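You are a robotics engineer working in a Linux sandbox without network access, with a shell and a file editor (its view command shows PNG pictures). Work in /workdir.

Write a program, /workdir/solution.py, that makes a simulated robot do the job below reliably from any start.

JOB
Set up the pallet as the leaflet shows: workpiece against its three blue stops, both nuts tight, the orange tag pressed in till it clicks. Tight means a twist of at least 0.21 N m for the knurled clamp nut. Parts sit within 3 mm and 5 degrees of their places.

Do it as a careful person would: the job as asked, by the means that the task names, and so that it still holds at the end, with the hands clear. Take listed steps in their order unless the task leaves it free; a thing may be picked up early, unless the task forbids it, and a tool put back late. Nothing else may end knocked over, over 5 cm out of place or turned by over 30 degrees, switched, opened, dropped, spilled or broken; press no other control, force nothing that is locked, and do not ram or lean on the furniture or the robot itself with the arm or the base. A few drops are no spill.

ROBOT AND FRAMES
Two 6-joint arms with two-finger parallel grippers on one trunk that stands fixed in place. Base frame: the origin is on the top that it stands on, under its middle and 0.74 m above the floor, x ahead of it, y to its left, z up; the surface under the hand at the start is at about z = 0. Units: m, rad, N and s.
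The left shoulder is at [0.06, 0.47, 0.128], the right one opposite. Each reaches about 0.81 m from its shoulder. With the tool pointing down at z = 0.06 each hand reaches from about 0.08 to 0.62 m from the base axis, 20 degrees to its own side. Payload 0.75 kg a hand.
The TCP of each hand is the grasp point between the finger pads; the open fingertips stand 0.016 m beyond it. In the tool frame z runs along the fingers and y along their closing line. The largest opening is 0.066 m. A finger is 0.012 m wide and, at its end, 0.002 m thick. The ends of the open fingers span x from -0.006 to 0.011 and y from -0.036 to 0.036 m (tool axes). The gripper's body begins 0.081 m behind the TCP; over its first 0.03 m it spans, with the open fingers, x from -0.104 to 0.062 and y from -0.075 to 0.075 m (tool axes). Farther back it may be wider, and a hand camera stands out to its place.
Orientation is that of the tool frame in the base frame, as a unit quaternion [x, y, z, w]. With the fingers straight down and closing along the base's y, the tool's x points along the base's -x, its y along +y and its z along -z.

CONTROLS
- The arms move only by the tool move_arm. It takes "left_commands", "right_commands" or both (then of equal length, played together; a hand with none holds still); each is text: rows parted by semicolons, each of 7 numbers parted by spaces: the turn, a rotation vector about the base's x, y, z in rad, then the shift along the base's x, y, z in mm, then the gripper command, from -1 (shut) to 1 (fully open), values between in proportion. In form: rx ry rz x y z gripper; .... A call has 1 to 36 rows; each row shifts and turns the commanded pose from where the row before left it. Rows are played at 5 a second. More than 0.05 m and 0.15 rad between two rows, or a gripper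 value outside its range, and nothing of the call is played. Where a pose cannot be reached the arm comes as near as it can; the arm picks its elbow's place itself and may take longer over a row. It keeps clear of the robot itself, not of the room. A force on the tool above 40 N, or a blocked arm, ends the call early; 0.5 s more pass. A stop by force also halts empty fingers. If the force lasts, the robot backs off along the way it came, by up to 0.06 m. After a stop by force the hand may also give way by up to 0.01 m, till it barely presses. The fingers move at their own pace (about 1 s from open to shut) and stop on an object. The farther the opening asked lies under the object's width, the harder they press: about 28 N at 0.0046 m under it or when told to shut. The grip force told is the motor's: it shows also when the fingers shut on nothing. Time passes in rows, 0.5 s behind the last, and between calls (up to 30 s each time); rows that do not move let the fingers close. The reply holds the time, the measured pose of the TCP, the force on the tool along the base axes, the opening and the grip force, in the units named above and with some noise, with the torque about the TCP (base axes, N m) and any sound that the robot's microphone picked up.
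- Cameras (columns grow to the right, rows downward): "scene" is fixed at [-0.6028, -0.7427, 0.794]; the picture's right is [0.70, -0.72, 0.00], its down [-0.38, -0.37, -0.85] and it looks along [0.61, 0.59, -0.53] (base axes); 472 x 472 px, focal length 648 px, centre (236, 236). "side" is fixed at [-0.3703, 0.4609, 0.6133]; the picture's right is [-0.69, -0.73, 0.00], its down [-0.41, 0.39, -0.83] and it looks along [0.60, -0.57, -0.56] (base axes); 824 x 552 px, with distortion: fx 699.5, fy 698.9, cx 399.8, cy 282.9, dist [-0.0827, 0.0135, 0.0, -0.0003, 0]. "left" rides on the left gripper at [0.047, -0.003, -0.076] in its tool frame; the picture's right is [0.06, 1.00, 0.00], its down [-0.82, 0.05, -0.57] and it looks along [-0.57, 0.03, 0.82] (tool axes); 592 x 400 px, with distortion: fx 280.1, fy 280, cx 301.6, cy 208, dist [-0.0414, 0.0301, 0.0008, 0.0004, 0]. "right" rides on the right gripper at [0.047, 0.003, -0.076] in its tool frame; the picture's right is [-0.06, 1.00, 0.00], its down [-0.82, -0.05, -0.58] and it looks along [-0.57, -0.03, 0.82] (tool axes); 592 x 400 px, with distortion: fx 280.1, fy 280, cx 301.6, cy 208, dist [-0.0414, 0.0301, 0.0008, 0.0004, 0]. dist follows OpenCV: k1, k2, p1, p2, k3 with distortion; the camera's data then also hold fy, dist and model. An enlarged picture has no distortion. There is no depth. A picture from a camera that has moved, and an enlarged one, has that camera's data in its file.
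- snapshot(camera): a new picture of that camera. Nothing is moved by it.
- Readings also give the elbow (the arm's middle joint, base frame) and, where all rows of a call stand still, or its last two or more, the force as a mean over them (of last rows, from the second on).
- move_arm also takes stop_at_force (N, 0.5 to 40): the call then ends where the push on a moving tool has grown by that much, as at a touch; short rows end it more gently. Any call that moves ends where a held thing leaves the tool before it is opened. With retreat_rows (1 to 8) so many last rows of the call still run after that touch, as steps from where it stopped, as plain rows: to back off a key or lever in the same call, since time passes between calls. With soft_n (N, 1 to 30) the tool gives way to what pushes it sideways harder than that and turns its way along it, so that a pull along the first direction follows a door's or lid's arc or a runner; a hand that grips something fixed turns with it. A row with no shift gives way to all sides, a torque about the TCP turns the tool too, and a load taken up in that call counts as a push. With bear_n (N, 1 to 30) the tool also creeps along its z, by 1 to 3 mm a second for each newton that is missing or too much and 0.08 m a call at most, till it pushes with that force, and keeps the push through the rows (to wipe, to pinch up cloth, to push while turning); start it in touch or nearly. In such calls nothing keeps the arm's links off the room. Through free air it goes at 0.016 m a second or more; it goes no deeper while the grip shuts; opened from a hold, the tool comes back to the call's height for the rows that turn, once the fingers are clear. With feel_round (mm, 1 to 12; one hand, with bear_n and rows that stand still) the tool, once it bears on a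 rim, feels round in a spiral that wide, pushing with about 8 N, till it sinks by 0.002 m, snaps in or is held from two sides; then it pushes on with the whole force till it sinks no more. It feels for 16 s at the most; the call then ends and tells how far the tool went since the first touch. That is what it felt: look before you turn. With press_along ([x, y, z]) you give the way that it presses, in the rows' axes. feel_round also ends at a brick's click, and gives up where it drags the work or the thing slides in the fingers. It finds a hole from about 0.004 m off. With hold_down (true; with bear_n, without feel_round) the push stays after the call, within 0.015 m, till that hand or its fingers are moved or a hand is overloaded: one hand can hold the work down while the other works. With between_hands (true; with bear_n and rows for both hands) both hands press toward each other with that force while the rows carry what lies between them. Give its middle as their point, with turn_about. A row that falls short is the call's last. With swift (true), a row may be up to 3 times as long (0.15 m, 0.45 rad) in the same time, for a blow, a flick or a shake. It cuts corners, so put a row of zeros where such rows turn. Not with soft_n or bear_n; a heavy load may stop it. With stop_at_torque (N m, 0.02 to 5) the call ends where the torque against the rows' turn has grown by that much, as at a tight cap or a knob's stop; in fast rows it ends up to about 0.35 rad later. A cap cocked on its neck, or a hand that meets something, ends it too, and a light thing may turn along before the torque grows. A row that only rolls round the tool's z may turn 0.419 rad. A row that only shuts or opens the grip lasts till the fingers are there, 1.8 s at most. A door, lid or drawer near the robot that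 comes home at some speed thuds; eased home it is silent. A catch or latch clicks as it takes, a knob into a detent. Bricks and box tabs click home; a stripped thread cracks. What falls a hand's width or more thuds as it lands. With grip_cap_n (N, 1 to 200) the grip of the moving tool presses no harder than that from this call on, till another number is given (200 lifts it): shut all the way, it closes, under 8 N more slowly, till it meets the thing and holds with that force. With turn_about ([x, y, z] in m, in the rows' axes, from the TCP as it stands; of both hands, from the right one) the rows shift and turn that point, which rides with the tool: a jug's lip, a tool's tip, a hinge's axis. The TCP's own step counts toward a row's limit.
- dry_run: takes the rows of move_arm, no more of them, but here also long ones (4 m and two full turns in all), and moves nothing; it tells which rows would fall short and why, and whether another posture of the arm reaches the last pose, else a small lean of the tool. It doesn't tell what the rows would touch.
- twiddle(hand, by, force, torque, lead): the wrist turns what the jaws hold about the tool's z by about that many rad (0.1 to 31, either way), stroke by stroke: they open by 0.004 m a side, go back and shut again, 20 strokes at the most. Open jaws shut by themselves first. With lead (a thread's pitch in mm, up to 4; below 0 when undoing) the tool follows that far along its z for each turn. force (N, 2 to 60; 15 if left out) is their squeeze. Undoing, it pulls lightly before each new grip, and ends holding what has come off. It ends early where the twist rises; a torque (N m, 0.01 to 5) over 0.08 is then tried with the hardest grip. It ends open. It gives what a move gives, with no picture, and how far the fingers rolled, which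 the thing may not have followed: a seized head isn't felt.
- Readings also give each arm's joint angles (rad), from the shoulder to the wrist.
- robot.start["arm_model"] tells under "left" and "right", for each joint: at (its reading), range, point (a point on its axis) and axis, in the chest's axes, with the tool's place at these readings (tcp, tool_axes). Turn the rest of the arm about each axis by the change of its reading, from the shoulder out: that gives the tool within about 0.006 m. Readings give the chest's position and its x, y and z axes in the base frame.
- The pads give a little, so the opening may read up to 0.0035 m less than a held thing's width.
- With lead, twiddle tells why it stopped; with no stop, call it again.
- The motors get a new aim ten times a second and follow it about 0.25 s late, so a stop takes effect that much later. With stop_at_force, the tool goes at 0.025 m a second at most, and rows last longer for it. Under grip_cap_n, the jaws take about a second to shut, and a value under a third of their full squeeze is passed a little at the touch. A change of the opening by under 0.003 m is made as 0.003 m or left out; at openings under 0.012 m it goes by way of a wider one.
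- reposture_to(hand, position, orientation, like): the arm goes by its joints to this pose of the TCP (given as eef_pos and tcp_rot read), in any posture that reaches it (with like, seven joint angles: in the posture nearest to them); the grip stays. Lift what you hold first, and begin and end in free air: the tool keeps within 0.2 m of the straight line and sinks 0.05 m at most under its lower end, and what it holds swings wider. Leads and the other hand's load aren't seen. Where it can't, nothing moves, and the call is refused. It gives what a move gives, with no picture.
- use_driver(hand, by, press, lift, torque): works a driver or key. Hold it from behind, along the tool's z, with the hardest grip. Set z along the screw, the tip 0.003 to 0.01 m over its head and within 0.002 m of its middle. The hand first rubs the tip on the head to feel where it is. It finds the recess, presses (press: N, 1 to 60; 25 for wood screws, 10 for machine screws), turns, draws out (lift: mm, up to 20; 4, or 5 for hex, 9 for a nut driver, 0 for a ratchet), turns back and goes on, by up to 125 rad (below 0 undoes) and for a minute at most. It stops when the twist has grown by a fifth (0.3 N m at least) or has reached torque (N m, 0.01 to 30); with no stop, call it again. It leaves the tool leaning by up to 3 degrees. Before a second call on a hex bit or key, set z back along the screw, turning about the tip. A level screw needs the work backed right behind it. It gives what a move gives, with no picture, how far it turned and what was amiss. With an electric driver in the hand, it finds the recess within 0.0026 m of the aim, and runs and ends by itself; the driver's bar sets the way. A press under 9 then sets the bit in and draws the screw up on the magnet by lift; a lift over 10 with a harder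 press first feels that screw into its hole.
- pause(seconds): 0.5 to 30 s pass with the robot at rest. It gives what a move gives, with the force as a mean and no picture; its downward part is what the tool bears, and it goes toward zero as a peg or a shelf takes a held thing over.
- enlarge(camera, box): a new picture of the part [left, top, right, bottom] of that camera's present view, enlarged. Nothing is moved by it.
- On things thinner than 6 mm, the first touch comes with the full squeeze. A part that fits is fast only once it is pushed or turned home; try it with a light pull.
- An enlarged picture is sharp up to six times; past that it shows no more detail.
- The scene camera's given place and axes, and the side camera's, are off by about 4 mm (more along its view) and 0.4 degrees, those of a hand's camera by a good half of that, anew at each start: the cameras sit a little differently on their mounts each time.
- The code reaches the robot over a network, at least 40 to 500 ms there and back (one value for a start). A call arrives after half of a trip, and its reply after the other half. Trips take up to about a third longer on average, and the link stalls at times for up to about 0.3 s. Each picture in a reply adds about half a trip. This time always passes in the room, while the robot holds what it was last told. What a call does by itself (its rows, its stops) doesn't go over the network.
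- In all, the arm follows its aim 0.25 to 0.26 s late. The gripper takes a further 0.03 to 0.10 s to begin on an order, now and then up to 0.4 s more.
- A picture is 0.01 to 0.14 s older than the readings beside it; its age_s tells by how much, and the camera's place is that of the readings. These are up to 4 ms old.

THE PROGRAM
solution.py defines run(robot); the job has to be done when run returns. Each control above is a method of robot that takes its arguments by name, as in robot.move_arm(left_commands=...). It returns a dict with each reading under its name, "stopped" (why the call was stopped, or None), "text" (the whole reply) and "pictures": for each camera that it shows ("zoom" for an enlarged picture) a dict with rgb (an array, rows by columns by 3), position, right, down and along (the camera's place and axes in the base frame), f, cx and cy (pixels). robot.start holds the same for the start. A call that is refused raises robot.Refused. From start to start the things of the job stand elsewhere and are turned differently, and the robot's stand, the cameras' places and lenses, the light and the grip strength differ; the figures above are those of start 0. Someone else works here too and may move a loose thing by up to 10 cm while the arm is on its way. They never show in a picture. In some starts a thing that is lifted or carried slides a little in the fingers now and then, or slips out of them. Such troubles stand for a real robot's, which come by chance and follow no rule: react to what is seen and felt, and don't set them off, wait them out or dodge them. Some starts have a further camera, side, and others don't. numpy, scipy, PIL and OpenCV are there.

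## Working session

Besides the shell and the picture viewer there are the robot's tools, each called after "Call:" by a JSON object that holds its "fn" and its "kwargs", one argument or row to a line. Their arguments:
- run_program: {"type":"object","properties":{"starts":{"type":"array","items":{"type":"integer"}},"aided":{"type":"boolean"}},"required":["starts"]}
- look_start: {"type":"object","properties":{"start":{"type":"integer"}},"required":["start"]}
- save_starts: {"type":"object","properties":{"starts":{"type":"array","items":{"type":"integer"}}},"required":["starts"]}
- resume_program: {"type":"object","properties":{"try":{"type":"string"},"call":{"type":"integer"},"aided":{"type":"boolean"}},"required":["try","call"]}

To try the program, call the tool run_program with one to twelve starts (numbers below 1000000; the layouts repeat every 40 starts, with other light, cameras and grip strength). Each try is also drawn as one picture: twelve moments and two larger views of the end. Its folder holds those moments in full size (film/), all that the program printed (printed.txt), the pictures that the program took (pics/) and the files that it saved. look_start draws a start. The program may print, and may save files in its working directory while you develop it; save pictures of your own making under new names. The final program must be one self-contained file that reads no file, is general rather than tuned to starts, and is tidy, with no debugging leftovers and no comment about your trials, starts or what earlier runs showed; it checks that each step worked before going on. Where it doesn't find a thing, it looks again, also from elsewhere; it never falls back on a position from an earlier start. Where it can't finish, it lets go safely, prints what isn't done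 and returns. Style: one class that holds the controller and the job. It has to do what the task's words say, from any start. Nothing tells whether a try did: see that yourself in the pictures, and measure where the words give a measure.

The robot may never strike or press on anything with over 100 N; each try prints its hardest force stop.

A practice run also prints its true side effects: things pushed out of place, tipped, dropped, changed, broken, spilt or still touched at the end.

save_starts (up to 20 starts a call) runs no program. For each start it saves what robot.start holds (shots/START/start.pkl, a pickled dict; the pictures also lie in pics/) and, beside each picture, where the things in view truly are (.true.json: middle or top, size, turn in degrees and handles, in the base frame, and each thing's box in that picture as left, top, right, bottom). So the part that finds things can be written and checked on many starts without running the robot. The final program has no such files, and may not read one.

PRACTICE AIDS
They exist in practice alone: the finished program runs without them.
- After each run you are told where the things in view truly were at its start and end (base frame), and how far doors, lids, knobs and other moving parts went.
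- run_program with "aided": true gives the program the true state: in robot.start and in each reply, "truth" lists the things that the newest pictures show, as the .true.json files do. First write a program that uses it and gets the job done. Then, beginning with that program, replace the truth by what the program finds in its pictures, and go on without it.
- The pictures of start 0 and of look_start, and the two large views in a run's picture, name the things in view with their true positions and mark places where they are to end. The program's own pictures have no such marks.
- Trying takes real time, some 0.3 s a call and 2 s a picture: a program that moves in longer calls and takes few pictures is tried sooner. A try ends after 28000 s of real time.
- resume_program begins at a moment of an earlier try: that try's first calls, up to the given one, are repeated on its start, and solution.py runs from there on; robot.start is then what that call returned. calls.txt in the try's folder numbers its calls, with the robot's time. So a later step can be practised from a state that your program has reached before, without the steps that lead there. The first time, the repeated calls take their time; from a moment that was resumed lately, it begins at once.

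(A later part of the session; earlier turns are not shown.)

```bash
cd /workdir && cat src/m8_job.py
```

```text
# ---------------------------------------------------------------- the controller and the job

PARKED = np.array([0.4, 0.03, 1.25, 0, 1.85, 0])
ZONES = {"left": ((10, 320), (50, 300)), "right": ((10, 320), (-360, -140))}
MIDDLE = ((80, 250), (-130, 50))
MEETING_ROOM = (160, -140, 110), (300, 140, 250)
HANDOVER_COST, DETOUR_COST = 3.0, 14.0
THREAD_LEAD = 1.5 / (2 * np.pi)  # for each radian
AMPLE_TWIST, LEAST_TWIST = 0.34, 0.28  # N m as read, which includes 0.05 of the wrist's friction
TRIES_PER_STEP = 14


class PalletJob:
    """Drives both arms and sets up the pallet."""

    def __init__(self, robot):
        self.robot, self.dice, self.clicked = robot, np.random.default_rng(0), False
        self.arms = [Record(name=name, plain=linkage(mirror), links=linkage(mirror), held=None,
                            grip=FULL_GAP, way=np.zeros(6), bias=np.zeros(3), sightings=[],
                            tints=[], barred=[], home=forward(linkage(mirror), PARKED))
                     for name, mirror in (("left", -1), ("right", 1))]
        self.read(robot.start)
        for arm in self.arms:
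            picture = robot.start["pictures"][arm.name]
            arm.lens = pose((inverse(arm.reading) @ camera_of(picture))[:3, :3],
                            LENS_PLACE * [1, arm.plain.mirror, 1])
            arm.focal, arm.centre = picture["f"], np.array([picture["cx"], picture["cy"]])
            arm.command = tool_pose(arm.reading[:3, 3] + 8 * Z, 0)
        self.body, self.models = robot_body(), part_shapes()
        self.leaflet = Record(model=leaflet_shape(720), pose=along(X, 310))
        self.pallet, self.pallet_model, self.trays = None, pallet_shape(), []
        self.parts, self.clutter, self.last_seen, self.unsearched = [], [], {}, []
        self.steps = [Record(**vars(step), part=None, done=False, tries=0) for step in STEPS]

    # ------------------------------------------------------------ what is where

    def read(self, reply):
        self.reply = reply
        self.clicked |= any(word in str(reply.get("heard")) for word in ("snap", "click"))
        for arm in self.arms:
            turned_as = forward(arm.plain, np.delete(reply[arm.name + "_joint angles"], 2))
            self.note(arm, pose(turned_as[:3, :3],
                                np.array(reply[arm.name + "_eef_pos"]) * 1000 + arm.bias))
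            arm.gap = reply[arm.name + "_finger_gap"] * 1000

    @staticmethod
    def note(arm, reading):
        arm.reading, arm.joints = reading, joints_for(arm.plain, reading)
        arm.tool = forward(arm.links, arm.joints)
        if arm.held:
            arm.held.pose = arm.tool @ arm.hold

    def other(self, arm):
        return self.arms[arm is self.arms[0]]

    def tall_things(self):
        return [self.body[0], self.leaflet]

    def boards(self):
        return self.trays + [self.pallet] * bool(self.pallet)

    def things(self, *but):
        things = self.body + [self.leaflet] + self.boards() + self.parts + self.clutter
        return [thing for thing in things if all(thing is not left_out for left_out in but)]

    def surroundings(self, arm, *but):
        other = self.other(arm)
        return self.things(*but) + [Record(model=hand_shape(round(other.gap)), pose=other.tool)]

    def loose_parts(self):
        return [part for part in self.parts if all(part is not step.part for step in self.steps)]

    def missing(self):
        """The names of the parts that are nowhere known, each as often as it lacks."""
        names = [step.name for step in self.steps]
        for part in self.parts:
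            names.remove(part.model.name)
        return names

    def lose(self, part):
        """Notes that the part is no longer where it was thought to be."""
        self.parts = [known for known in self.parts if known is not part]
        self.last_seen[part.model.name] = heart(part)
        self.unsearched.append(part)
        LOG('lost', part.model.name, heart(part))
        for arm in self.arms:
            arm.held = None if arm.held is part else arm.held
        for step in self.steps:
            if step.part is part:
                step.part, step.done = None, False

    def move_pallet(self, frame):
        for part in [step.part for step in self.steps if step.part] + [self.pallet]:
            part.pose = frame @ inverse(self.pallet.pose) @ part.pose

    def free_room(self, arm, tools, hand, things, enough):
        """For each tool pose, how far the hand stays from the things; below 0 if out of reach."""
        room = np.minimum(lowest(hand, tools), enough)
        room[self.ease(arm, tools) < 0] = -1
        fair = room > 0
        room[fair] = np.minimum(room[fair], clearance(hand, tools[fair], things, enough))
        return room

    def ease(self, arm, tools):
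        return leeway(arm.links, joints_for(arm.links, tools), self.tall_things())

    # ------------------------------------------------------------ moving

    def send(self, arm, commands, most_turn=0.149, **options):
        """Plays one row for each commanded pose."""
        for first in range(0, len(commands), 36):
            rows = []
            for command in commands[first:first + 36]:
                step = step_between(arm.command, command)
                step /= max(1, norm(step[:3]) / most_turn, norm(step[3:]) / 49)
                arm.command = nudged(arm.command, step)
                rows.append(" ".join(f"{value:.6f}" for value in (*step, arm.grip / 33 - 1)))
            self.read(self.robot.move_arm(**{arm.name + "_commands": ";".join(rows)}, **options))
            barred = "out of reach" in self.reply["text"]
            arm.barred += [arm.tool] * barred
            if barred or self.reply["stopped"]:
                arm.command = aim_for(arm.plain, arm.joints)
                raise Mishap(f"{arm.name} arm: {self.reply['stopped'] or 'out of reach'}")

    def play(self, arm, path, pace=1.0, trust=1.0, **options):
        """Takes the arm along a path of joint angles, allowing for its sag and friction. In free
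        air, where it ends tells how far off its command is."""
        steps = step_between(forward(arm.plain, path[:-1]), forward(arm.plain, path[1:]))
        marks = np.r_[0, np.cumsum(np.maximum(norm(steps[:, :3], axis=1) / 0.13,
                                              norm(steps[:, 3:], axis=1) / 42))] / pace
        shares = [1.0] if marks[-1] < 0.25 else [0.5] + [1] * int(marks[-1]) + [0.5, 0.15]
        commands, turned_at = [], arm.joints
        for mark_now in np.cumsum(shares) / np.sum(shares) * marks[-1]:
            joints = np.array([np.interp(mark_now, marks, column) for column in path.T])
            moved = abs(joints - turned_at) > 0.0012
            arm.way = np.where(moved, np.sign(joints - turned_at), arm.way)
            turned_at = np.where(moved, joints, turned_at)
            commands.append(aim_for(arm.plain, joints, arm.way))
        self.send(arm, commands + commands[-1:] * (2 if pace < 1 else 1), **options)
        error = step_between(arm.command, aim_for(arm.plain, arm.joints, arm.way))
        if trust and (norm(error[:3]) > 0.25 or norm(error[3:]) > 35):
            raise Mishap(f"the {arm.name} arm fell short")
        arm.command = nudged(arm.command, error * trust)

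    def glide(self, arm, goal, pace=0.5, trust=0.8, **options):
        """A short straight move."""
        self.play(arm, joints_for(arm.links, straight(arm.tool, goal, 6)), pace, trust, **options)

    def settle(self, arm, goal, slack=0.6):
        """Shifts the tool to the goal's position, without turning it."""
        for attempt in range(6):
            miss = goal[:3, 3] - arm.tool[:3, 3]
            if norm(miss * [1, 1, 0.4]) < slack + attempt / 20:
                break
            self.glide(arm, shift(miss) @ arm.tool, trust=0.6)
            if norm(np.multiply(self.reply[arm.name + "_ft_force"], (1, 1, 0.8))) > 13:
                raise Mishap(f"something is in the way of the {arm.name} hand")

    def bear(self, arm, touch, force):
        """Goes on to where it expects a touch, and pushes there with just this force."""
        joints = joints_for(arm.links, touch)
        pushing = joints + lead_for(arm.links, joints, force)
        self.play(arm, np.array([arm.joints, joints, pushing]), pace=0.12, trust=0)

    def roll(self, arm, angle, pace=0.41, **options):
        """Turns the tool about its own axis by the wrist's last joint alone."""
        angles = np.linspace(0, angle, 2 + int(abs(angle) / pace))
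        self.send(arm, list(arm.command @ about(Z, np.r_[angles[1:], angle, angle])), 0.418, **options)

    def set_grip(self, arm, gap):
        arm.grip = gap
        self.send(arm, [arm.command])

    def route(self, arm, goal):
        """A path of joint angles to the goal that keeps clear of all things, or None."""
        hand, things = hand_shape(round(max(arm.gap, arm.grip))), self.surroundings(arm, arm.held)
        low = 110 if arm.held and clearance(arm.held.model, arm.held.pose, things)[0] < 1 else 0
        for attempt, height in enumerate([low, 110, 150, 200] + [low, 110, 150] * 20):
            first, last = (raised(end, max(height - end[2, 3], 0)) for end in (arm.tool, goal))
            start, end = joints_for(arm.links, np.array([first, last]))
            drawn_in = self.dice.uniform(0, 0.7) * (attempt % 2)
            detour = self.dice.normal((0, -drawn_in, drawn_in - 0.25, 0, 0.1, 0), 0.15) * (attempt > 3)
            shares = np.linspace(0, 1, 30)[:, None]
            timing = shares if attempt < 30 else np.clip(2 * shares - self.dice.integers(2, size=6), 0, 1)
            path = np.vstack([joints_for(arm.links, straight(arm.tool, first, 5)),
                              start + (end - start) * timing + detour * np.sin(np.pi * shares),
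                              joints_for(arm.links, straight(last, goal, 5))])
            ease, tools = leeway(arm.links, path, self.tall_things()), forward(arm.links, path)
            if ease.min() > min(ease[0], ease[-1], 0) - 0.01:
                floor = 0 if self.parts else 90
                room = np.minimum(clearance(hand, tools, things), lowest(hand, tools) - floor)
                if arm.held:
                    room = np.minimum(room, clearance(arm.held.model, tools @ arm.hold, things))
                ends = [norm(tools[:, :3, 3] - tools[k, :3, 3], axis=1) / 5 + room[k] for k in (0, -1)]
                if room[-1] > -1 and np.all(room > np.minimum(np.minimum(*ends), 18 - attempt / 7) - 3):
                    return path
        return None

    def travel(self, arm, goal):
        path = self.route(arm, goal)
        if path is None:
            raise Mishap(f"no clear way for the {arm.name} arm")
        self.play(arm, path)

    def park(self, arm):
        if norm(step_between(arm.tool, arm.home) * np.repeat([100, 1], 3)) > 30:
            self.travel(arm, arm.home)

    # ------------------------------------------------------------ looking

    def look(self, arm, points=None):
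        """A view from the hand's camera, enlarged round the points if any are given."""
        if points is None:
            picture = self.robot.snapshot(camera=arm.name)["pictures"][arm.name]
        else:
            pixels, depth = project(self.outlook(arm, arm.tool), points)
            size = np.array([592, 400])
            half = size / 2 * np.clip(max(*np.ptp(pixels, axis=0) / size * 1.3, 45 / depth.mean()),
                                      0.2, 1)
            middle = np.clip((pixels.min(axis=0) + pixels.max(axis=0)) / 2, half, size - half)
            picture = self.robot.enlarge(camera=arm.name, box=[
                int(edge) for edge in np.r_[middle - half, middle + half]])["pictures"]["zoom"]
        view = view_of(picture, arm.tints, points is not None)
        reading = view.pose @ inverse(arm.lens)
        arm.bias = arm.bias + (reading - arm.reading)[:3, 3] / 3
        self.note(arm, reading)
        view.arm, view.joints, view.pose = arm, arm.joints, self.outlook(arm, arm.tool).pose
        view.labels[covered(view, arm.tool, hand_shape(round(arm.gap)).pieces[:4], 0.012)] = HIDDEN
        return view

    @staticmethod
    def outlook(arm, tool):
        """What the hand's camera would have before it with the tool at this pose."""
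        return Record(pose=tool @ arm.links.mount @ arm.lens, focal=arm.focal, centre=arm.centre)

    def viewpoints(self, arm, targets, count, distance):
        """Tool poses from which the targets are seen well and from many sides, in a short round."""
        yaw, slant, far = self.dice.uniform((-np.pi, 15 * DEG, 0.85), (np.pi, 45 * DEG, 1.2),
                                            (700, 3)).T
        sight = np.c_[np.sin(slant) * np.cos(yaw), np.sin(slant) * np.sin(yaw), -np.cos(slant)]
        eyes = targets[self.dice.integers(len(targets), size=700)] - sight * far[:, None] * distance
        tools = tool_pose(eyes, yaw, 18 * DEG - slant) @ shift(-arm.lens[:3, 3])
        tools = tools[lowest(hand_shape(FULL_GAP), tools) > (80 if self.parts else 115)]
        tools = tools[(self.ease(arm, tools) > 0.1) & (tools[:, 0, 3] > -100)]
        tools = tools[self.free_room(arm, tools, hand_shape(FULL_GAP), self.things(), 35.0) > 30]
        cameras = self.outlook(arm, tools).pose
        local = carry(inverse(cameras), targets)
        across, down = np.moveaxis(local[..., :2] / np.maximum(local[..., 2:], 1), -1, 0)
        worth = ((abs(across) < 0.95) & (down > -0.66) & (down < np.where(abs(across) < 0.2, 0.2, -0.26))
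                 ) * np.minimum(1, distance * 1.1 / norm(local, axis=-1)) ** 2
        rays, wanted, chosen = unit(targets - cameras[:, None, :3, 3]), worth.copy(), []
        for _ in range(min(count, len(tools))):
            best = np.argmax(wanted.sum(axis=1))
            alike = np.exp(-(angle_between(rays, rays[best]) / 0.6) ** 2)
            wanted *= 1 - worth[best] * (0.4 + 0.6 * alike)
            wanted[best] = 0
            chosen.append(tools[best])
        return sorted(chosen, key=lambda tool: -np.copysign(1, arm.joints[5])
                      * joints_for(arm.links, tool)[5])

    def tour(self, arm, targets, count, distance=240):
        """Views of the targets from many sides."""
        self.park(self.other(arm))
        views, arm.grip = [], FULL_GAP
        for tool in self.viewpoints(arm, targets, count, distance):
            path = self.route(arm, tool)
            if path is not None:
                self.play(arm, path)
                views.append(self.look(arm))
        return views

    def refit(self, arm, part, spread, view=None):
        """Corrects the part's pose by a close look, and tells whether it fits the picture.
        Bare metal shows less of its outline than the rest."""
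        view = view or self.look(arm, carry(part.pose, part.model.points))
        expected, scale = part.pose, view.focal / project(view, heart(part))[1]
        for firmness, reaches in ((spread + stiffness([1e-3] * 3 + [99] * 3), (3.5, 2.5, 1.5, 1)),
                                  (spread, (0.9, 0.7, 0.5, 0.5))):
            fit([view], [part], [(part, expected, firmness)], self.surroundings(arm, part),
                [max(2, round(reach * scale)) for reach in reaches])
        part.agreement = agreement(part, [view], [view.labels])
        LOG('refit', part.model.name, round(part.support, 2), round(part.agreement, 2), round(part.shown / scale),
            step_between(expected, part.pose) * [57, 57, 57, 1, 1, 1])
        fits = part.support > max(0.35 if part.model.colour == METAL else 0.45, 0.1 - part.agreement)
        part.pose = part.pose if fits else expected
        return fits

    def pallet_as_seen(self, arm):
        """The pallet's pose as this arm's camera has it from here."""
        view, seen = self.look(arm), Record(model=self.pallet.model, pose=self.pallet.pose)
        fit([view], [seen], [(seen, seen.pose, stiffness([0.01] * 3 + [3] * 3))],
            self.things(self.pallet), (8, 4, 2, 2))
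        LOG('pallet', round(seen.support, 2), round(seen.shown), step_between(self.pallet.pose, seen.pose) * [57, 57, 57, 1, 1, 1])
        if seen.support < 0.55:
            seen = pallet_in(view, self.pallet_model) or seen
        if seen.support < 0.45 or not resembles(self.pallet.pose, seen.pose, 45 * DEG):
            raise Mishap("the pallet is not where it was")
        if norm((seen.pose - self.pallet.pose)[:2, 3]) > 2:
            self.move_pallet(levelled(seen.pose, PALLET_TOP))
        return seen.pose

    # ------------------------------------------------------------ finding

    def sight_pallet(self, view, seen):
        """Notes where the camera truly was, from the pose at which it has seen the pallet."""
        true = Record(**{**vars(view), "pose": self.pallet.pose @ inverse(seen) @ view.pose})
        firmness = fit([true], [self.pallet], [(true, true.pose, stiffness([0.05] * 3 + [20] * 3))],
                       reaches=(2,))
        doubt = 3 * np.linalg.inv(firmness) + np.diag(np.repeat([0.0005, 0.3], 3) ** 2)
        view.arm.sightings.append((view.joints, true.pose,
                                   np.linalg.cholesky(np.linalg.inv(doubt)).T))

    def find_pallet(self, views):
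        """Finds the pallet where most views agree that it is, and learns how the arms are off."""
        found = [(view, seen.pose) for view in views if (seen := pallet_in(view, self.pallet_model))]
        frames = np.array([frame for _, frame in found])
        for view, frame in sorted(found, key=lambda pair: -resembles(pair[1], frames).sum()):
            self.pallet = self.pallet or Record(model=self.pallet_model,
                                                pose=levelled(frame, PALLET_TOP))
            if resembles(self.pallet.pose, frame):
                self.sight_pallet(view, frame)
        if min(len(arm.sightings) for arm in self.arms) < 3:
            raise Mishap("the pallet was not seen well enough")
        self.pallet.pose = calibrate(self.arms) @ self.pallet.pose
        for arm in self.arms:
            self.note(arm, arm.reading)
        for view in views:
            view.pose = self.outlook(view.arm, forward(view.arm.links, view.joints)).pose

    def survey(self):
        """Looks over the bench with both hands, and finds all that is on it."""
        views, self.pallet, self.trays = [], None, []
        for arm in self.arms:
            arm.sightings = []
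            views += self.tour(arm, patch(MIDDLE), 5) + self.tour(arm, patch(ZONES[arm.name]), 7)
        self.park(self.arms[1])
        self.find_pallet(views)
        scene = view_of(self.robot.snapshot(camera="scene")["pictures"]["scene"], [])
        self.leaflet = find_leaflet(views + [scene]) or self.leaflet
        trays = [find_tray(model, side, views) for model, side in zip(tray_shapes(), (1, -1))]
        self.trays = [tray for tray in trays if tray]
        self.add_parts(views)

    def add_parts(self, views):
        """Adds the missing parts that the views show, the clearest ones first."""
        top = PALLET_TOP + STUD_TOP if self.parts else 50
        for support in (0.6, 0.4):
            models = [self.models[name] for name in self.missing()]
            for part in find_parts(models, views, self.things(), top, support):
                part.pose, part.sure = rested(part, self.boards()), part.pose[2, 2] > 0.99
                self.parts.append(part)
                LOG('found', part.model.name, heart(part), part.pose[:3, 2], round(part.support, 2), round(part.agreement, 2))

    def search(self, centre, reach, doubted=None):
        """Looks over a square of the bench and brings the list of parts up to date. Parts that
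        are fitted are doubted only if nothing is missing that might cover them."""
        targets = patch(np.clip([centre[:2] - reach, centre[:2] + reach], *BENCH).T)
        views, count = [], 4 + reach // 40
        for arm in sorted(self.arms, key=lambda arm: arm.plain.mirror * centre[1]):
            near = targets[targets[:, 1] * arm.plain.mirror < 60]
            if len(near) > 8 and (len(views) < 3 or reach > 150):
                views += self.tour(arm, near, count, 190 if reach < 50 else 240)
        if not views:
            raise Mishap("no place to look from")
        for part in self.loose_parts() if doubted or self.missing() else self.parts:
            others = self.things(part)
            showing = [views[k] for k in views_on(heart(part), views, others)]
            amiss = len(showing) > 1 and agreement(part, showing, [v.labels for v in showing]) < -0.2
            if part is doubted or amiss and not traced(part, views, others):
                self.lose(part)
        self.add_parts(views)
        if doubted and doubted.model.name in self.missing() and traced(doubted, views, self.things()):
            LOG('traced', doubted.model.name, heart(doubted), doubted.support)
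            self.parts.append(doubted)
            self.unsearched = [part for part in self.unsearched if part is not doubted]
        for name in sorted({"workpiece", "washer"}.intersection(self.missing())):
            fallen = find_fallen(self.models[name], self.pallet, views, self.things())
            self.parts += [fallen] * bool(fallen)
        self.unsearched = [part for part in self.unsearched if part.model.name in self.missing()]

    def look_closely(self, centre, doubted):
        """Finds out from several sides how a part lies."""
        self.search(centre, 15, doubted)
        for part in self.loose_parts():
            part.sure |= norm(heart(part) - centre) < 40

    def find(self, name):
        """The loose parts of this name. If none is known, it looks for them, ever more widely.
        What was lost lately is sought first, as it may lie in the way."""
        while self.unsearched:
            lost = self.unsearched.pop()
            self.search(heart(lost), 110, lost)
        for reach in (0, 220, 450):
            if reach:
                self.search(self.last_seen.get(name, BENCH.mean(axis=0)), reach)
            parts = [part for part in self.loose_parts() if part.model.name == name]
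            if parts:
                return parts
        self.clutter = []
        self.next_step().tries += 3
        raise Mishap(f"no {name} is to be seen")
```

```bash
cd /workdir && sed -n 1,290p src/m9_steps.py
```

```text
    # ------------------------------------------------------------ choosing grasps

    def rate(self, arm, tools, widths, *touched, spare=0.0):
        """What each tool pose costs for its lean and its lack of room; infinite if it can't be,
        or if the arm has less leeway than is to be spared."""
        tilt, cost = angle_between(tools[:, :3, 2], -Z), np.full(len(tools), np.inf)
        widths = np.broadcast_to(widths, len(tools))
        for width in np.unique(widths):
            index = np.nonzero((widths == width) & (tilt < 52 * DEG)
                               & (abs(tools[:, 2, 1]) < 0.35))[0]
            hand, as_read = gripping_hand(width), forward(arm.plain, joints_for(arm.links, tools[index]))
            room = np.minimum(self.free_room(arm, tools[index], hand, self.things(*touched), 12.0),
                              clearance(hand, as_read, self.body) - 4)
            index, room = index[room > 0.7], room[room > 0.7]
            ease = np.min([self.ease(arm, poses) for poses in (
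                tools[index], raised(tools[index], 45), backed(tools[index], 45))], axis=0)
            cost[index] = np.where(ease < spare, np.inf, 0.06 / (abs(ease) + 0.02) + 5 / room + (
                tilt[index] / (25 * DEG)) ** 2 + 10 * abs(tools[index, 2, 1]))
        sight = carry(inverse(self.pallet.pose) @ tools, SIGHT_LINE)
        cost += 2.5 * (distance_to(self.pallet.model.pieces[1:], sight).min(axis=1) < 6)
        return cost + sum(20 * resembles(barred, tools, 15 * DEG, 45) for barred in arm.barred)

    def rate_places(self, arm, step, tools, widths, part, spare=0.0):
        """The same for tool poses in the pallet's frame with which a part is set in its place. The
        camera should have the pallet before it."""
        offsets = [step.drop * Z] + [BESIDE_STOPS] * (step.name == "workpiece")
        off_pallet = distance_to(self.pallet.model.pieces[:1], carry(tools, 40 * X) * [1, 1, 0])
        return np.mean([self.rate(arm, self.pallet.pose @ shift(offset) @ tools, widths, part, spare=spare)
                        for offset in offsets], axis=0) + np.maximum(off_pallet, 0) / 20

    def whim(self, step, count):
        """Chance costs, so that a step that has failed is not tried the same way again."""
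        return self.dice.uniform(0, 0.01 + min(step.tries, 3), count)

    def placing_costs(self, arm, part, step):
        """For each grasp, what it costs to put the part in its place with it. A grasp that won't
        do is charged for a further handover, the more the less it points along the part."""
        grasps = part.model.grasps
        least = np.full(len(grasps.kinds), np.inf)
        np.minimum.at(least, grasps.kinds, self.rate_places(
            arm, step, step.place @ grasps.poses, grasps.widths, part, spare=0.1))
        return grasps.costs + np.minimum(least[grasps.kinds],
                                         DETOUR_COST + 2 * angle_between(grasps.poses[:, :3, 2], -Z))

    def meeting(self, giver, grasps):
        """The cost and the pose of a part at which two hands can both have their grasps on it."""
        frames = pose(Rotation.from_quat(self.dice.normal(size=(6000, 4))).as_matrix(),
                      self.dice.uniform(*MEETING_ROOM, (6000, 3)))
        ease, arms = np.full(len(frames), 0.5), (giver, self.other(giver))
        for arm, grasp in zip(arms, grasps):
            for back in (0, 60):
                ease = np.minimum(ease, self.ease(arm, frames @ backed(grasp, back)))
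                frames, ease = frames[ease > 0.08], ease[ease > 0.08]
        if not len(frames):
            return np.inf, None
        joints = [joints_for(arm.links, frames @ grasp) for arm, grasp in zip(arms, grasps)]
        links = [link_points(arm.links, angles) for arm, angles in zip(arms, joints)]
        cost = 0.2 / ease + (frames[:, 2, 3] - 120) / 100 + abs(np.array(joints)[..., 3]).sum(0) / 3
        cost[norm(links[0][:, None] - links[1][:, :, None], axis=-1).min(axis=(1, 2)) < 130] = np.inf
        for k in np.argsort(cost)[:20]:
            if all(self.free_room(arm, backed(frames[k] @ grasp, [0, 60]), hand_shape(FULL_GAP),
                                  self.things(giver.held), 30.0).min() > 25 for arm, grasp in zip(arms, grasps)):
                return cost[k], frames[k]
        return np.inf, None

    def takeover(self, giver, model, grasp, width, costs):
        """The best way for the other hand to take a part that is held with this grasp."""
        grasps, best = model.grasps, Record(cost=np.inf)
        index = np.nonzero(angle_between(grasps.poses[:, :3, 2], grasp[:3, 2]) > 55 * DEG)[0]
        index = index[np.argsort(costs[index], kind="stable")[:600]]
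        room = np.zeros(len(index))
        for own in np.unique(grasps.widths):
            alike = grasps.widths[index] == own
            room[alike] = room_between(grasps.poses[index[alike]], own, grasp, width)
        index, totals = index[room > 2], (costs[index] + 12 / (room + 1e-6))[room > 2]
        hand = Record(model=hand_shape(round(width)), pose=grasp)
        totals += [6 * hidden(carry(backed(tool, 20), LENS_PLACE), model.points, [hand]).mean()
                   for tool in grasps.poses[index]]
        for k in np.argsort(totals)[:8]:
            if totals[k] + 1 < best.cost:
                cost, frame = self.meeting(giver, (grasp, grasps.poses[index[k]]))
                if totals[k] + cost < best.cost:
                    best = Record(cost=totals[k] + cost, meeting=frame,
                                  grasp=grasps.poses[index[k]], width=grasps.widths[index[k]])
        return best

    def choose_grasp(self, parts, step):
        """The part, arm and grasp that lead to the place most easily, by a handover if need be."""
        model, options = parts[0].model, []
        placing = {arm.name: self.placing_costs(arm, parts[0], step) for arm in self.arms}
        for part in parts:
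            for arm in self.arms:
                taking = self.rate(arm, part.pose @ model.grasps.poses, model.grasps.widths, part)
                taking += self.whim(step, len(taking))
                order = np.argsort(taking)
                for k in order[np.unique(model.grasps.kinds[order], return_index=True)[1]]:
                    options.append(Record(part=part, arm=arm, grasp=model.grasps.poses[k],
                                          width=model.grasps.widths[k], cost=taking[k] + placing[arm.name][k],
                                          taking=taking[k] + model.grasps.costs[k] + HANDOVER_COST))
        best = min(options, key=lambda option: option.cost)
        for option in sorted(options, key=lambda option: option.taking)[:10]:
            costs = placing[self.other(option.arm).name]
            if option.taking + costs.min() + 2 < best.cost:
                option.cost = option.taking + self.takeover(option.arm, model, option.grasp,
                                                            option.width, costs).cost
                best = min(best, option, key=lambda option: option.cost)
        if np.isfinite(best.cost):
            return best
        for nudged_aside in ([], self.loose_parts()):
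            for part in parts:
                if makeshift := self.pinch(part, nudged_aside):
                    return makeshift
        self.lose(parts[0])
        self.clutter.append(parts[0])
        raise Mishap(f"no way to take what looks like a {model.name}")

    def pinch(self, part, nudged_aside):
        """A grasp at whatever angle, good enough to lift a part out of a tight spot, or None."""
        yaw, lean, aside, depth = self.dice.uniform((-np.pi, -0.6, -1, 1.5), (np.pi, 0.6, 1, 6),
                                                    (2500, 4)).T
        model, axis = part.model, X if part.model.flat else Z
        aside *= max(np.ptp(model.points @ axis) / 2 - 5, 0)
        tools = tool_pose(carry(part.pose, model.centre + np.outer(aside, axis)), yaw, lean)
        tools = tools @ shift(np.outer(depth, Z) - FINGERTIP)
        tools = raised(tools, np.maximum(lowest(model, part.pose) + 1.5 - lowest(hand_shape(20), tools), 0))
        points = self.dice.permutation(model.edges.points)[:900]
        x, y, z = np.moveaxis(carry(inverse(tools) @ part.pose, points) - FINGERTIP, -1, 0)
        between = np.array([abs(x - 1) < 7 - 0.3 * z, abs(x - 1) < 2]) & (z < 0)
        low, high = np.where(between, y, 99).min(axis=2), np.where(between, y, -99).max(axis=2)
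        (spans, cores), tools = high - low, tools @ along(Y, (low + high)[0] / 2)
        widths = np.clip(2 * np.round(spans / 2), 8, 60)
        costs = np.array([self.rate(arm, tools, widths, part, *nudged_aside) for arm in self.arms])
        costs += np.where((cores > 8) & (spans < 61),
                          abs(aside) / 5 + 12 / depth + spans - cores, np.inf)
        if np.isinf(costs.min()):
            return None
        arm, k = np.unravel_index(costs.argmin(), costs.shape)
        return Record(part=part, arm=self.arms[arm], grasp=inverse(part.pose) @ tools[k],
                      width=widths[k], cost=np.inf)

    def placement(self, arm, step):
        """The cost of the best way to set the held part in its place, and the part's pose then."""
        places = step.place @ about(Z, np.arange(0, 360, 360 if arm.held.model.flat else 10) * DEG)
        costs = self.rate_places(arm, step, raised(places, 1.5) @ inverse(arm.hold), arm.width, arm.held)
        best = np.argmin(costs + self.whim(step, len(costs)))
        return costs[best], places[best]

    def stance(self, tools, width, part):
        """The arm that is best at one of these tool poses, and that pose."""
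        costs = np.array([self.rate(arm, tools, width, part) for arm in self.arms])
        if np.isinf(costs.min()):
            raise Mishap(f"no way to reach the {part.model.name}")
        arm, index = np.unravel_index(costs.argmin(), costs.shape)
        self.park(self.other(self.arms[arm]))
        return self.arms[arm], tools[index]

    # ------------------------------------------------------------ taking

    def opening(self, arm, tool, width, part):
        """An opening that shares the room round the part between both sides of the fingers."""
        room = self.free_room(arm, tool[None], gripping_hand(width), self.surroundings(arm, part), 12.0)[0]
        return min(width + 7 + np.clip(2 * room - 4, 0, 9), FULL_GAP)

    def grip(self, arm, part, grasp, width, give=5):
        """Brings the open fingers round the part, looking on the way, and shuts them on it."""
        giver = self.other(arm) if self.other(arm).held is part else None
        if giver:
            spread = stiffness([0.05, 0.05, 1e-3, 4, 4, 4], part.pose)
        else:
            spread = stiffness([1e-3, 1e-3, 0.1, 3, 3, 0.3])
        spread += unspun(part)
        opening = self.opening(arm, part.pose @ grasp, width, part)
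        self.set_grip(arm, opening)
        self.travel(arm, backed(part.pose @ grasp, 55 if giver else 45))
        for back in (20, 0):
            view = self.look(arm, carry(part.pose, part.model.points))
            fits = self.refit(arm, part, spread, view)
            if giver and not fits:
                part.pose = seek(part.model, part.pose, np.repeat([0.05, 6], 3), [view], [view.labels])
                fits = self.refit(arm, part, spread, view)
            if not fits:
                if not giver:
                    self.lose(part)
                raise Mishap(f"the {part.model.name} is not where it was")
            if giver:
                giver.hold = inverse(giver.tool) @ part.pose
            self.glide(arm, backed(part.pose @ grasp, back))
        self.settle(arm, part.pose @ grasp, 0.8)
        self.set_grip(arm, 0)
        LOG('grip', arm.name, part.model.name, width, arm.gap, opening)
        if not max(width - give, 5) < arm.gap < width + 2:
            self.set_grip(arm, opening)
            part.sure = False
            raise Mishap(f"the {part.model.name} is not in the grip")
        arm.held, arm.hold, arm.width = part, inverse(arm.tool) @ part.pose, width
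        arm.hold[1, 3] -= carry(arm.hold @ grasp, FINGERTIP)[1]

    def weigh_hold(self, arm, guess, view=None):
        """How well a hold near the guess fits the picture, or 0 if none does; and that hold."""
        part, arm.hold, arm.held.pose = arm.held, guess, arm.tool @ guess
        spread = stiffness([0.01, 0.02, 0.01, 0.5, 0.5, 0.5], arm.tool) + unspun(part)
        return self.refit(arm, part, spread, view) * part.support, inverse(arm.tool) @ part.pose

    def see_hold(self, arm):
        """Sees how the part sits in the fingers, and tells whether that could be made out. It is
        taken to have swung only if that fits clearly better."""
        part, hold, pivot = arm.held, arm.hold, shift(FINGERTIP - 5 * Z)
        if arm.gap < 5:
            self.lose(part)
            raise Mishap(f"the {part.model.name} has slipped out")
        view = self.look(arm, carry(part.pose, part.model.points))
        swings = pivot @ about(Y, sorted(np.arange(-90, 91, 10) * DEG, key=abs)) @ inverse(pivot) @ hold
        fits = [self.weigh_hold(arm, guess, view) for guess in swings[:5]]
        if max(support for support, _ in fits) < 0.6:
            view = self.look(arm)
            found = seek(part.model, arm.tool @ swings, np.repeat([0.03, 4], 3), [view], [view.labels])
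            fits.append(self.weigh_hold(arm, inverse(arm.tool) @ found))
        support, best = max(fits, key=lambda fit: fit[0] and fit[0] + 0.12 * (fit is fits[0]))
        arm.hold = best if support else hold
        part.pose = arm.tool @ arm.hold
        LOG('hold', arm.hold[:3, 3], arm.hold[:3, 2], np.array([fit[0] for fit in fits]))
        return support > 0

    def check_hold(self, arm):
        if not self.see_hold(arm):
            raise Mishap(f"the {arm.held.model.name} is not to be made out in the fingers")

    def let_go(self, arm):
        """Opens the fingers, undoes any spring of the arm, and backs out."""
        part, arm.held, tool = arm.held, None, arm.tool
        self.set_grip(arm, self.opening(arm, tool, arm.width, part))
        self.settle(arm, tool, 1.5)
        self.glide(arm, backed(arm.tool, 35), trust=0.5)

    def fetch(self, step):
        """Picks up a part for the step, one that is astray on the pallet first, and tells the
        arm that has it; or None if such a part is in its place already."""
        for _ in range(6):
            parts = self.find(step.name)
            astray = [part for part in parts if rests_on(part, self.pallet)]
            for part in astray:
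                if part.sure and sits_right(step, inverse(self.pallet.pose) @ part.pose):
                    step.part = part
                    return None
            unsure = [Record(part=part) for part in astray if not part.sure]
            choice = unsure[0] if unsure else self.choose_grasp(astray or parts, step)
            if not choice.part.sure:
                self.look_closely(heart(choice.part), choice.part)
                continue
            LOG('choice', choice.arm.name, round(choice.cost, 1), choice.grasp[:3, 2:].T, (choice.part.pose @ choice.grasp)[:3, 2:].T)
            arm, makeshift = choice.arm, np.isinf(choice.cost)
            self.park(self.other(arm))
            self.grip(arm, choice.part, choice.grasp, choice.width, 40 if makeshift else 5)
            self.glide(arm, raised(arm.tool, 40), trust=0.5)
            if not makeshift:
                self.check_hold(arm)
                return arm
            self.put_down(arm)
        raise Mishap(f"can't get hold of a {step.name}")

    def hand_over(self, giver, way):
        part, taker = giver.held, self.other(giver)
        LOG('handover', round(way.cost, 1), way.meeting[:3, 3], way.grasp[:3, 2:].T)
        self.park(taker)
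        self.travel(giver, way.meeting @ inverse(giver.hold))
        self.check_hold(giver)
        self.grip(taker, part, way.grasp, way.width)
        self.let_go(giver)
        self.park(giver)
        self.check_hold(taker)
        return taker

    def put_down(self, arm):
        """Sets what the hand holds down on a free spot of the bench, and sees how it lies. A flat
        part is turned halfway to level, so that it topples if it stood on its edge."""
        part, hand, things = arm.held, hand_shape(FULL_GAP), self.things(arm.held)
        low = arm.tool if arm.tool[2, 2] < -np.cos(40 * DEG) else swung(arm.tool, -Z)
        if part.model.flat:
            held = low @ arm.hold
            low = straight(held, swung(held, np.copysign(Z, held[2, 2])), 3)[1] @ inverse(arm.hold)
        height = low[2, 3] - min(lowest(hand_shape(round(arm.gap)), low) - 1,
                                 lowest(part.model, low @ arm.hold) + 2)
        spots = self.dice.uniform((20, -380, -np.pi), (340, 380, np.pi), (1200, 3))
        tools = pose(about(Z, spots[:, 2])[:, :3, :3] @ low[:3, :3], at_height(spots[:, :2], height))
        room = np.min([clearance(hand, tools, things, 45.0), 150 * self.ease(arm, tools),
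                       clearance(part.model, tools @ arm.hold, things, 45.0),
                       150 * self.ease(arm, raised(tools, 50))], axis=0)
        tool = tools[room.argmax()]
        LOG('putdown', tool[:3, 3], room.max())
```

```bash
cd /workdir && sed -n 291,570p src/m9_steps.py
```

```text
        self.park(self.other(arm))
        self.travel(arm, raised(tool, 45))
        with suppress(Mishap):
            self.glide(arm, tool, pace=0.2, trust=0, stop_at_force=12)
        self.let_go(arm)
        self.look_closely(carry(tool, FINGERTIP), part)

    # ------------------------------------------------------------ fitting

    def hover(self, arm, place, rim, offset=np.zeros(3)):
        """Brings the held part to just above the rim; tells the tool's pose at the part's place."""
        lead_in = -rim * Z * (rim == 12)
        for height in (7, 3):
            seat = carry(self.pallet_as_seen(arm) @ place, lead_in)
            goal = shift(seat + offset - carry(arm.held.pose, lead_in)) @ arm.tool
            self.settle(arm, raised(goal, rim + height), height / 6)
        return goal

    def bring(self, arm, place, rim):
        """Carries the held part high over its place, looks, and brings it down upright."""
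        self.park(self.other(arm))
        self.travel(arm, raised(self.pallet.pose @ place @ inverse(arm.hold),
                                max(rim + 35, STUD_TOP + 15 - place[2, 3])))
        self.check_hold(arm)
        goal = self.pallet_as_seen(arm) @ place @ inverse(arm.hold)
        if norm(step_between(arm.tool, goal)[:3]) > 8 * DEG:
            raise Mishap(f"the {arm.held.model.name} has swung in the fingers")
        self.travel(arm, raised(goal, rim + 14))

    def probe(self, arm, touch):
        """Pushes down lightly from the touch for as long as it gives, and once harder if the part
        sticks after it has begun to go in. Tells how deep that went."""
        aim, force = -1.0, 7
        for _ in range(5):
            before = arm.tool[2, 3]
            self.bear(arm, raised(touch, aim), -force * Z)
            depth, stuck = (touch - arm.tool)[2, 3], before - arm.tool[2, 3] < 1.2
            LOG('peck', arm.held.model.name, (arm.tool - touch)[:3, 3], self.reply[arm.name + "_ft_force"])
            if depth > 5.5 or stuck and (depth < 2.5 or force > 7):
                break
            aim, force = -depth - 0.5, force + 5 * stuck
        return depth

    def insert(self, arm, step, place):
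        """Gets the held part into its hole or onto its stud, trying a little aside if it balks."""
        self.bring(arm, place, step.rim)
        for aside in ((0, 0), (0, 0), (1, 0), (-1, 0), (0, 1), (0, -1)):
            goal = self.hover(arm, place, step.rim, arm.tool[:3, :2] @ aside * [1, 1, 0])
            if self.probe(arm, raised(goal, step.rim)) > min(5.5, step.rim - step.drop - 2):
                self.glide(arm, raised(goal, step.drop), pace=0.2, trust=0)
                self.weigh_hold(arm, arm.hold)
                LOG('down', (arm.tool - goal)[:3, 3], angle_between(arm.held.pose[:3, 2], Z) / DEG, self.reply[arm.name + "_ft_force"])
                part = arm.held
                if (max(part.support, part.agreement) > 0.3 and part.pose[2, 2] > np.cos(12 * DEG)
                        and (part.pose - self.pallet.pose @ place)[2, 3] < step.rim - 3):
                    return
                break
            self.glide(arm, raised(goal, step.rim + 8), trust=0.5)
            self.check_hold(arm)
            if arm.held.pose[2, 2] < np.cos(4 * DEG):
                break
        raise Mishap(f"the {step.name} won't go in")

    def lay_in(self, arm, place):
        """Lowers the workpiece beside its stops, pushes it against them and sets it on the pads."""
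        beside, push = shift(BESIDE_STOPS) @ place, self.pallet.pose[:3, :3] @ [-2.5, 3, 0]
        self.bring(arm, beside, 18)
        goal = shift(-self.pallet.pose[:3, :3] @ BESIDE_STOPS) @ self.hover(arm, beside, 0)
        for height, force in ((1.5, push), (-1, push - 3 * Z)):
            self.bear(arm, raised(goal, height), force)
            LOG('lay', (arm.tool - goal)[:3, 3] @ self.pallet.pose[:3, :3], self.reply[arm.name + "_ft_force"])
        self.bear(arm, arm.tool, -3 * Z)
        LOG('lay', (arm.tool - goal)[:3, 3] @ self.pallet.pose[:3, :3], self.reply[arm.name + "_ft_force"])

    def inspect(self, arm, part, step, above=0.0):
        """The pose, in the pallet's frame, of a part that should be so far above its place."""
        pallet = self.pallet_as_seen(arm)
        part.pose = raised(pallet @ step.place, above)
        loose = [1e-3, 1e-3, 0.05, 2, 2, 0.3] if part.model.flat else [0.01, 0.01, 1e-3, 0.1, 0.1, 3]
        if not self.refit(arm, part, stiffness(loose, part.pose)):
            self.lose(part)
            raise Mishap(f"the {step.name} is not in its place")
        found = inverse(pallet) @ part.pose
        part.pose = self.pallet.pose @ found
        LOG('misfit', step.name, step_between(step.place, found) * [57, 57, 57, 1, 1, 1])
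        return found

    def height_of(self, step):
        return (step.part.pose - self.pallet.pose @ step.place)[2, 3]

    def fit_part(self, step):
        arm = next((arm for arm in self.arms if arm.held), None) or self.fetch(step)
        if arm is None:
            return
        for _ in range(3):
            cost, place = self.placement(arm, step)
            if cost < 7:
                break
            way = self.takeover(arm, arm.held.model, inverse(arm.hold), arm.width,
                                self.placing_costs(self.other(arm), arm.held, step))
            if cost <= way.cost + HANDOVER_COST:
                break
            arm = self.hand_over(arm, way)
            cost = np.inf
        if np.isinf(cost):
            self.put_down(arm)
            raise Mishap(f"no way to fit the {step.name} as it was held")
        part = arm.held
        LOG('placing', arm.name, round(cost, 1), (self.pallet.pose @ place @ inverse(arm.hold))[:3, :3:2].T)
        self.clicked = False
        if step.name == "workpiece":
            self.lay_in(arm, place)
        else:
            self.insert(arm, step, place)
        self.let_go(arm)
        if not sits_right(step, self.inspect(arm, part, step, step.proud)):
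            part.sure = step.name == "workpiece"
            raise Mishap(f"the {step.name} does not sit right")
        step.part = part

    def swing_room(self, arm, part):
        """Tool poses over the nut, from the start to the end of the longest stroke there is
        room for."""
        joints = np.tile(joints_for(arm.links, tool_pose(carry(part.pose, 22 * Z), 0)), (29, 1))
        joints[:, 5] = np.linspace(-2.7, 2.7, 29) * arm.plain.mirror
        tools = forward(arm.links, joints)
        free = np.min([self.free_room(arm, raised(tools, -lower), hand_shape(40), self.things(part), 5.0)
                       for lower in (0, (part.pose[2, 3] - PALLET_TOP) - 55)], axis=0) > 3
        free &= clearance(hand_shape(40), tools, self.body + [self.leaflet]) > 12
        return max(np.split(tools[free], np.nonzero(np.diff(np.nonzero(free)[0]) > 1)[0] + 1), key=len)

    def tighten(self, step):
        """Runs the nut down its stud stroke by stroke, till it takes the full torque."""
        part = step.part
        arm, tools = max(((arm, self.swing_room(arm, part)) for arm in self.arms[::-1]),
                         key=lambda way: len(way[1]))
        if len(tools) < 6:
            raise Mishap("no room to turn the nut")
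        stroke = (len(tools) - 1) * 5.4 / 28
        LOG('stroke', arm.name, stroke)
        self.park(self.other(arm))
        arm.grip = 40
        self.travel(arm, raised(tools[0], 20))
        twists = [LEAST_TWIST * step.done]
        while len(twists) < 80 / stroke:
            self.inspect(arm, part, step, self.height_of(step))
            over = pose(tools[0, :3, :3], carry(part.pose, 22 * Z))
            if angle_between(arm.tool[:3, 2], -Z) > 1.5 * DEG or arm.tool[2, 3] > over[2, 3] + 5:
                self.glide(arm, over)
            self.settle(arm, over, 1.0)
            start = arm.joints[5]
            twists.append(self.turn_nut(arm, stroke, snug=twists[-1] > 0.18))
            self.set_grip(arm, 40)
            turned_by = (arm.joints[5] - start) * arm.plain.mirror
            part.pose = raised(part.pose, -min(THREAD_LEAD * turned_by, max(self.height_of(step), 0)))
            if twists[-1] > AMPLE_TWIST or sorted(twists)[-2] > LEAST_TWIST:
                self.glide(arm, backed(arm.tool, 30), trust=0.5)
                if self.inspect(arm, part, step, self.height_of(step))[2, 3] < step.place[2, 3] + 2:
                    return
                raise Mishap("the nut binds before it is down")
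            self.settle(arm, over, 2.0)
            self.roll(arm, -turned_by)
        raise Mishap("the nut won't come tight")

    def turn_nut(self, arm, stroke, snug):
        """One stroke: swift while the nut runs free, then in small steps till the twist is ample
        or the fingers slide off. Tells the greatest twist."""
        self.set_grip(arm, 0)
        if arm.gap < 20:
            raise Mishap("the nut is not in the grip")
        start, end, most = arm.tool, arm.joints[5] * arm.plain.mirror + stroke, 0.0
        if not snug:
            self.send(arm, [raised(arm.command, -THREAD_LEAD * stroke)])
            try:
                self.roll(arm, stroke, stop_at_torque=0.15)
            except Mishap:
                LOG('snug', self.reply['stopped'])
                if "torque" not in str(self.reply["stopped"]):
                    raise
        for _ in range(14):
            if (most > AMPLE_TWIST or arm.joints[5] * arm.plain.mirror > end - 0.08
                    or norm((arm.tool - start)[:2, 3]) > 8):
                break
            self.roll(arm, 0.1)
            most = max(most, -np.dot(self.reply[arm.name + "_ft_torque"], arm.reading[:3, 2]))
            LOG('twist', round(-np.dot(self.reply[arm.name + "_ft_torque"], arm.reading[:3, 2]), 2), arm.joints[5].round(3), (arm.tool - start)[:3, 3], self.reply[arm.name + "_ft_force"], round(arm.gap, 1))
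        return most

    def press_home(self, step):
        """Pushes on the tag with shut fingers, harder and harder, till it clicks."""
        part = step.part
        yaw, lean = grid(np.arange(0, 360, 15), (-20, -10, 0, 10, 20)).T * DEG
        tips = shift([-3.5, 0, -FINGERTIP[2]])
        arm, tool = self.stance(tool_pose(carry(part.pose, 14 * Z), yaw, lean) @ tips, 16, part)
        arm.grip = 23
        self.travel(arm, raised(tool, 30))
        self.inspect(arm, part, step, self.height_of(step))
        touch = pose(tool[:3, :3], carry(part.pose, 14 * Z)) @ tips
        self.set_grip(arm, 0)
        self.glide(arm, raised(touch, 8))
        self.settle(arm, raised(touch, 3), 1.0)
        for force in (16, 22, 28, 34):
            self.bear(arm, touch, -force * Z)
            LOG('press', force, (arm.tool - touch)[:3, 3], self.reply[arm.name + "_ft_force"], extra(self.reply))
            if self.clicked:
                break
        self.glide(arm, raised(touch, 30), trust=0.5)
        self.set_grip(arm, 23)
        if self.inspect(arm, part, step)[2, 3] > 4.5 or not self.clicked:
            raise Mishap("the tag won't click home")

    # ------------------------------------------------------------ the job

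    def recover(self, step):
        """Gets the hands back into free air. A part is put down if it is unclear how it is held,
        or if the step fails time after time; then its place gets a fresh look."""
        self.read(self.robot.pause(seconds=1))
        for arm in sorted(self.arms, key=lambda arm: bool(arm.held)):
            if not arm.held and arm.grip < arm.gap - 3:
                self.set_grip(arm, min(arm.gap + 8, FULL_GAP))
            goal = raised(arm.tool, 45) if arm.held else backed(arm.tool, 45)
            hand, things = hand_shape(round(arm.gap)), self.surroundings(arm, arm.held)
            near = min(clearance(hand, arm.tool, things, 30.0)[0], lowest(hand, arm.tool) - 30) < 30
            if near and self.ease(arm, goal) > -0.1 and clearance(hand, goal, things)[0] > 0:
                self.glide(arm, goal)
            if not arm.held:
                self.park(arm)
            elif not self.see_hold(arm) or step.tries % 3 == 0:
                self.put_down(arm)
                self.look_closely((self.pallet.pose @ step.place)[:3, 3], None)

    def carry_out(self, step):
        """One step. The first nut is tried again after the second, which may have eased it.
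        Before the pads get covered, and at the end, all on the pallet is checked."""
        if not self.parts:
            self.survey()
        if step.part is None:
            self.fit_part(step)
        if step.name == "nut":
            for nut in [other for other in self.steps[::-1] if other.name == "nut" and other.part]:
                self.tighten(nut)
        if step.name == "tag":
            self.press_home(step)
        step.done = True
        following = self.next_step()
        if following is None or following.name == "workpiece":
            self.search(self.pallet.pose[:3, 3], 70)

    def next_step(self):
        return next((step for step in self.steps if not step.done), None)

    def attempt(self, action, *arguments):
        """Tells whether the action ran to its end, and prints why not."""
        try:
            action(*arguments)
        except Exception as trouble:
            print(f"{action.__name__.replace('_', ' ')}: {trouble}")
            LOG('trouble', action.__name__, trouble, '' if type(trouble) is Mishap else traceback.format_exc()[-600:])
            return False
        return True

    def work(self):
        """Does the steps in their order, each till it has worked or its tries are used up."""
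        while (step := self.next_step()) and step.tries < TRIES_PER_STEP:
            if not self.attempt(self.carry_out, step):
                step.tries += 1
                MARK(self, 'mishap')
                self.attempt(self.recover, step)
            MARK(self, 'done ' + step.name if step.done else 'recovered')
        for arm in self.arms:
            if arm.held:
                self.attempt(self.put_down, arm)
            self.attempt(self.park, arm)
        undone = [step.name for step in self.steps if not step.done]
        print("Not done: " + ", ".join(undone) if undone else "The pallet is set up.")
```

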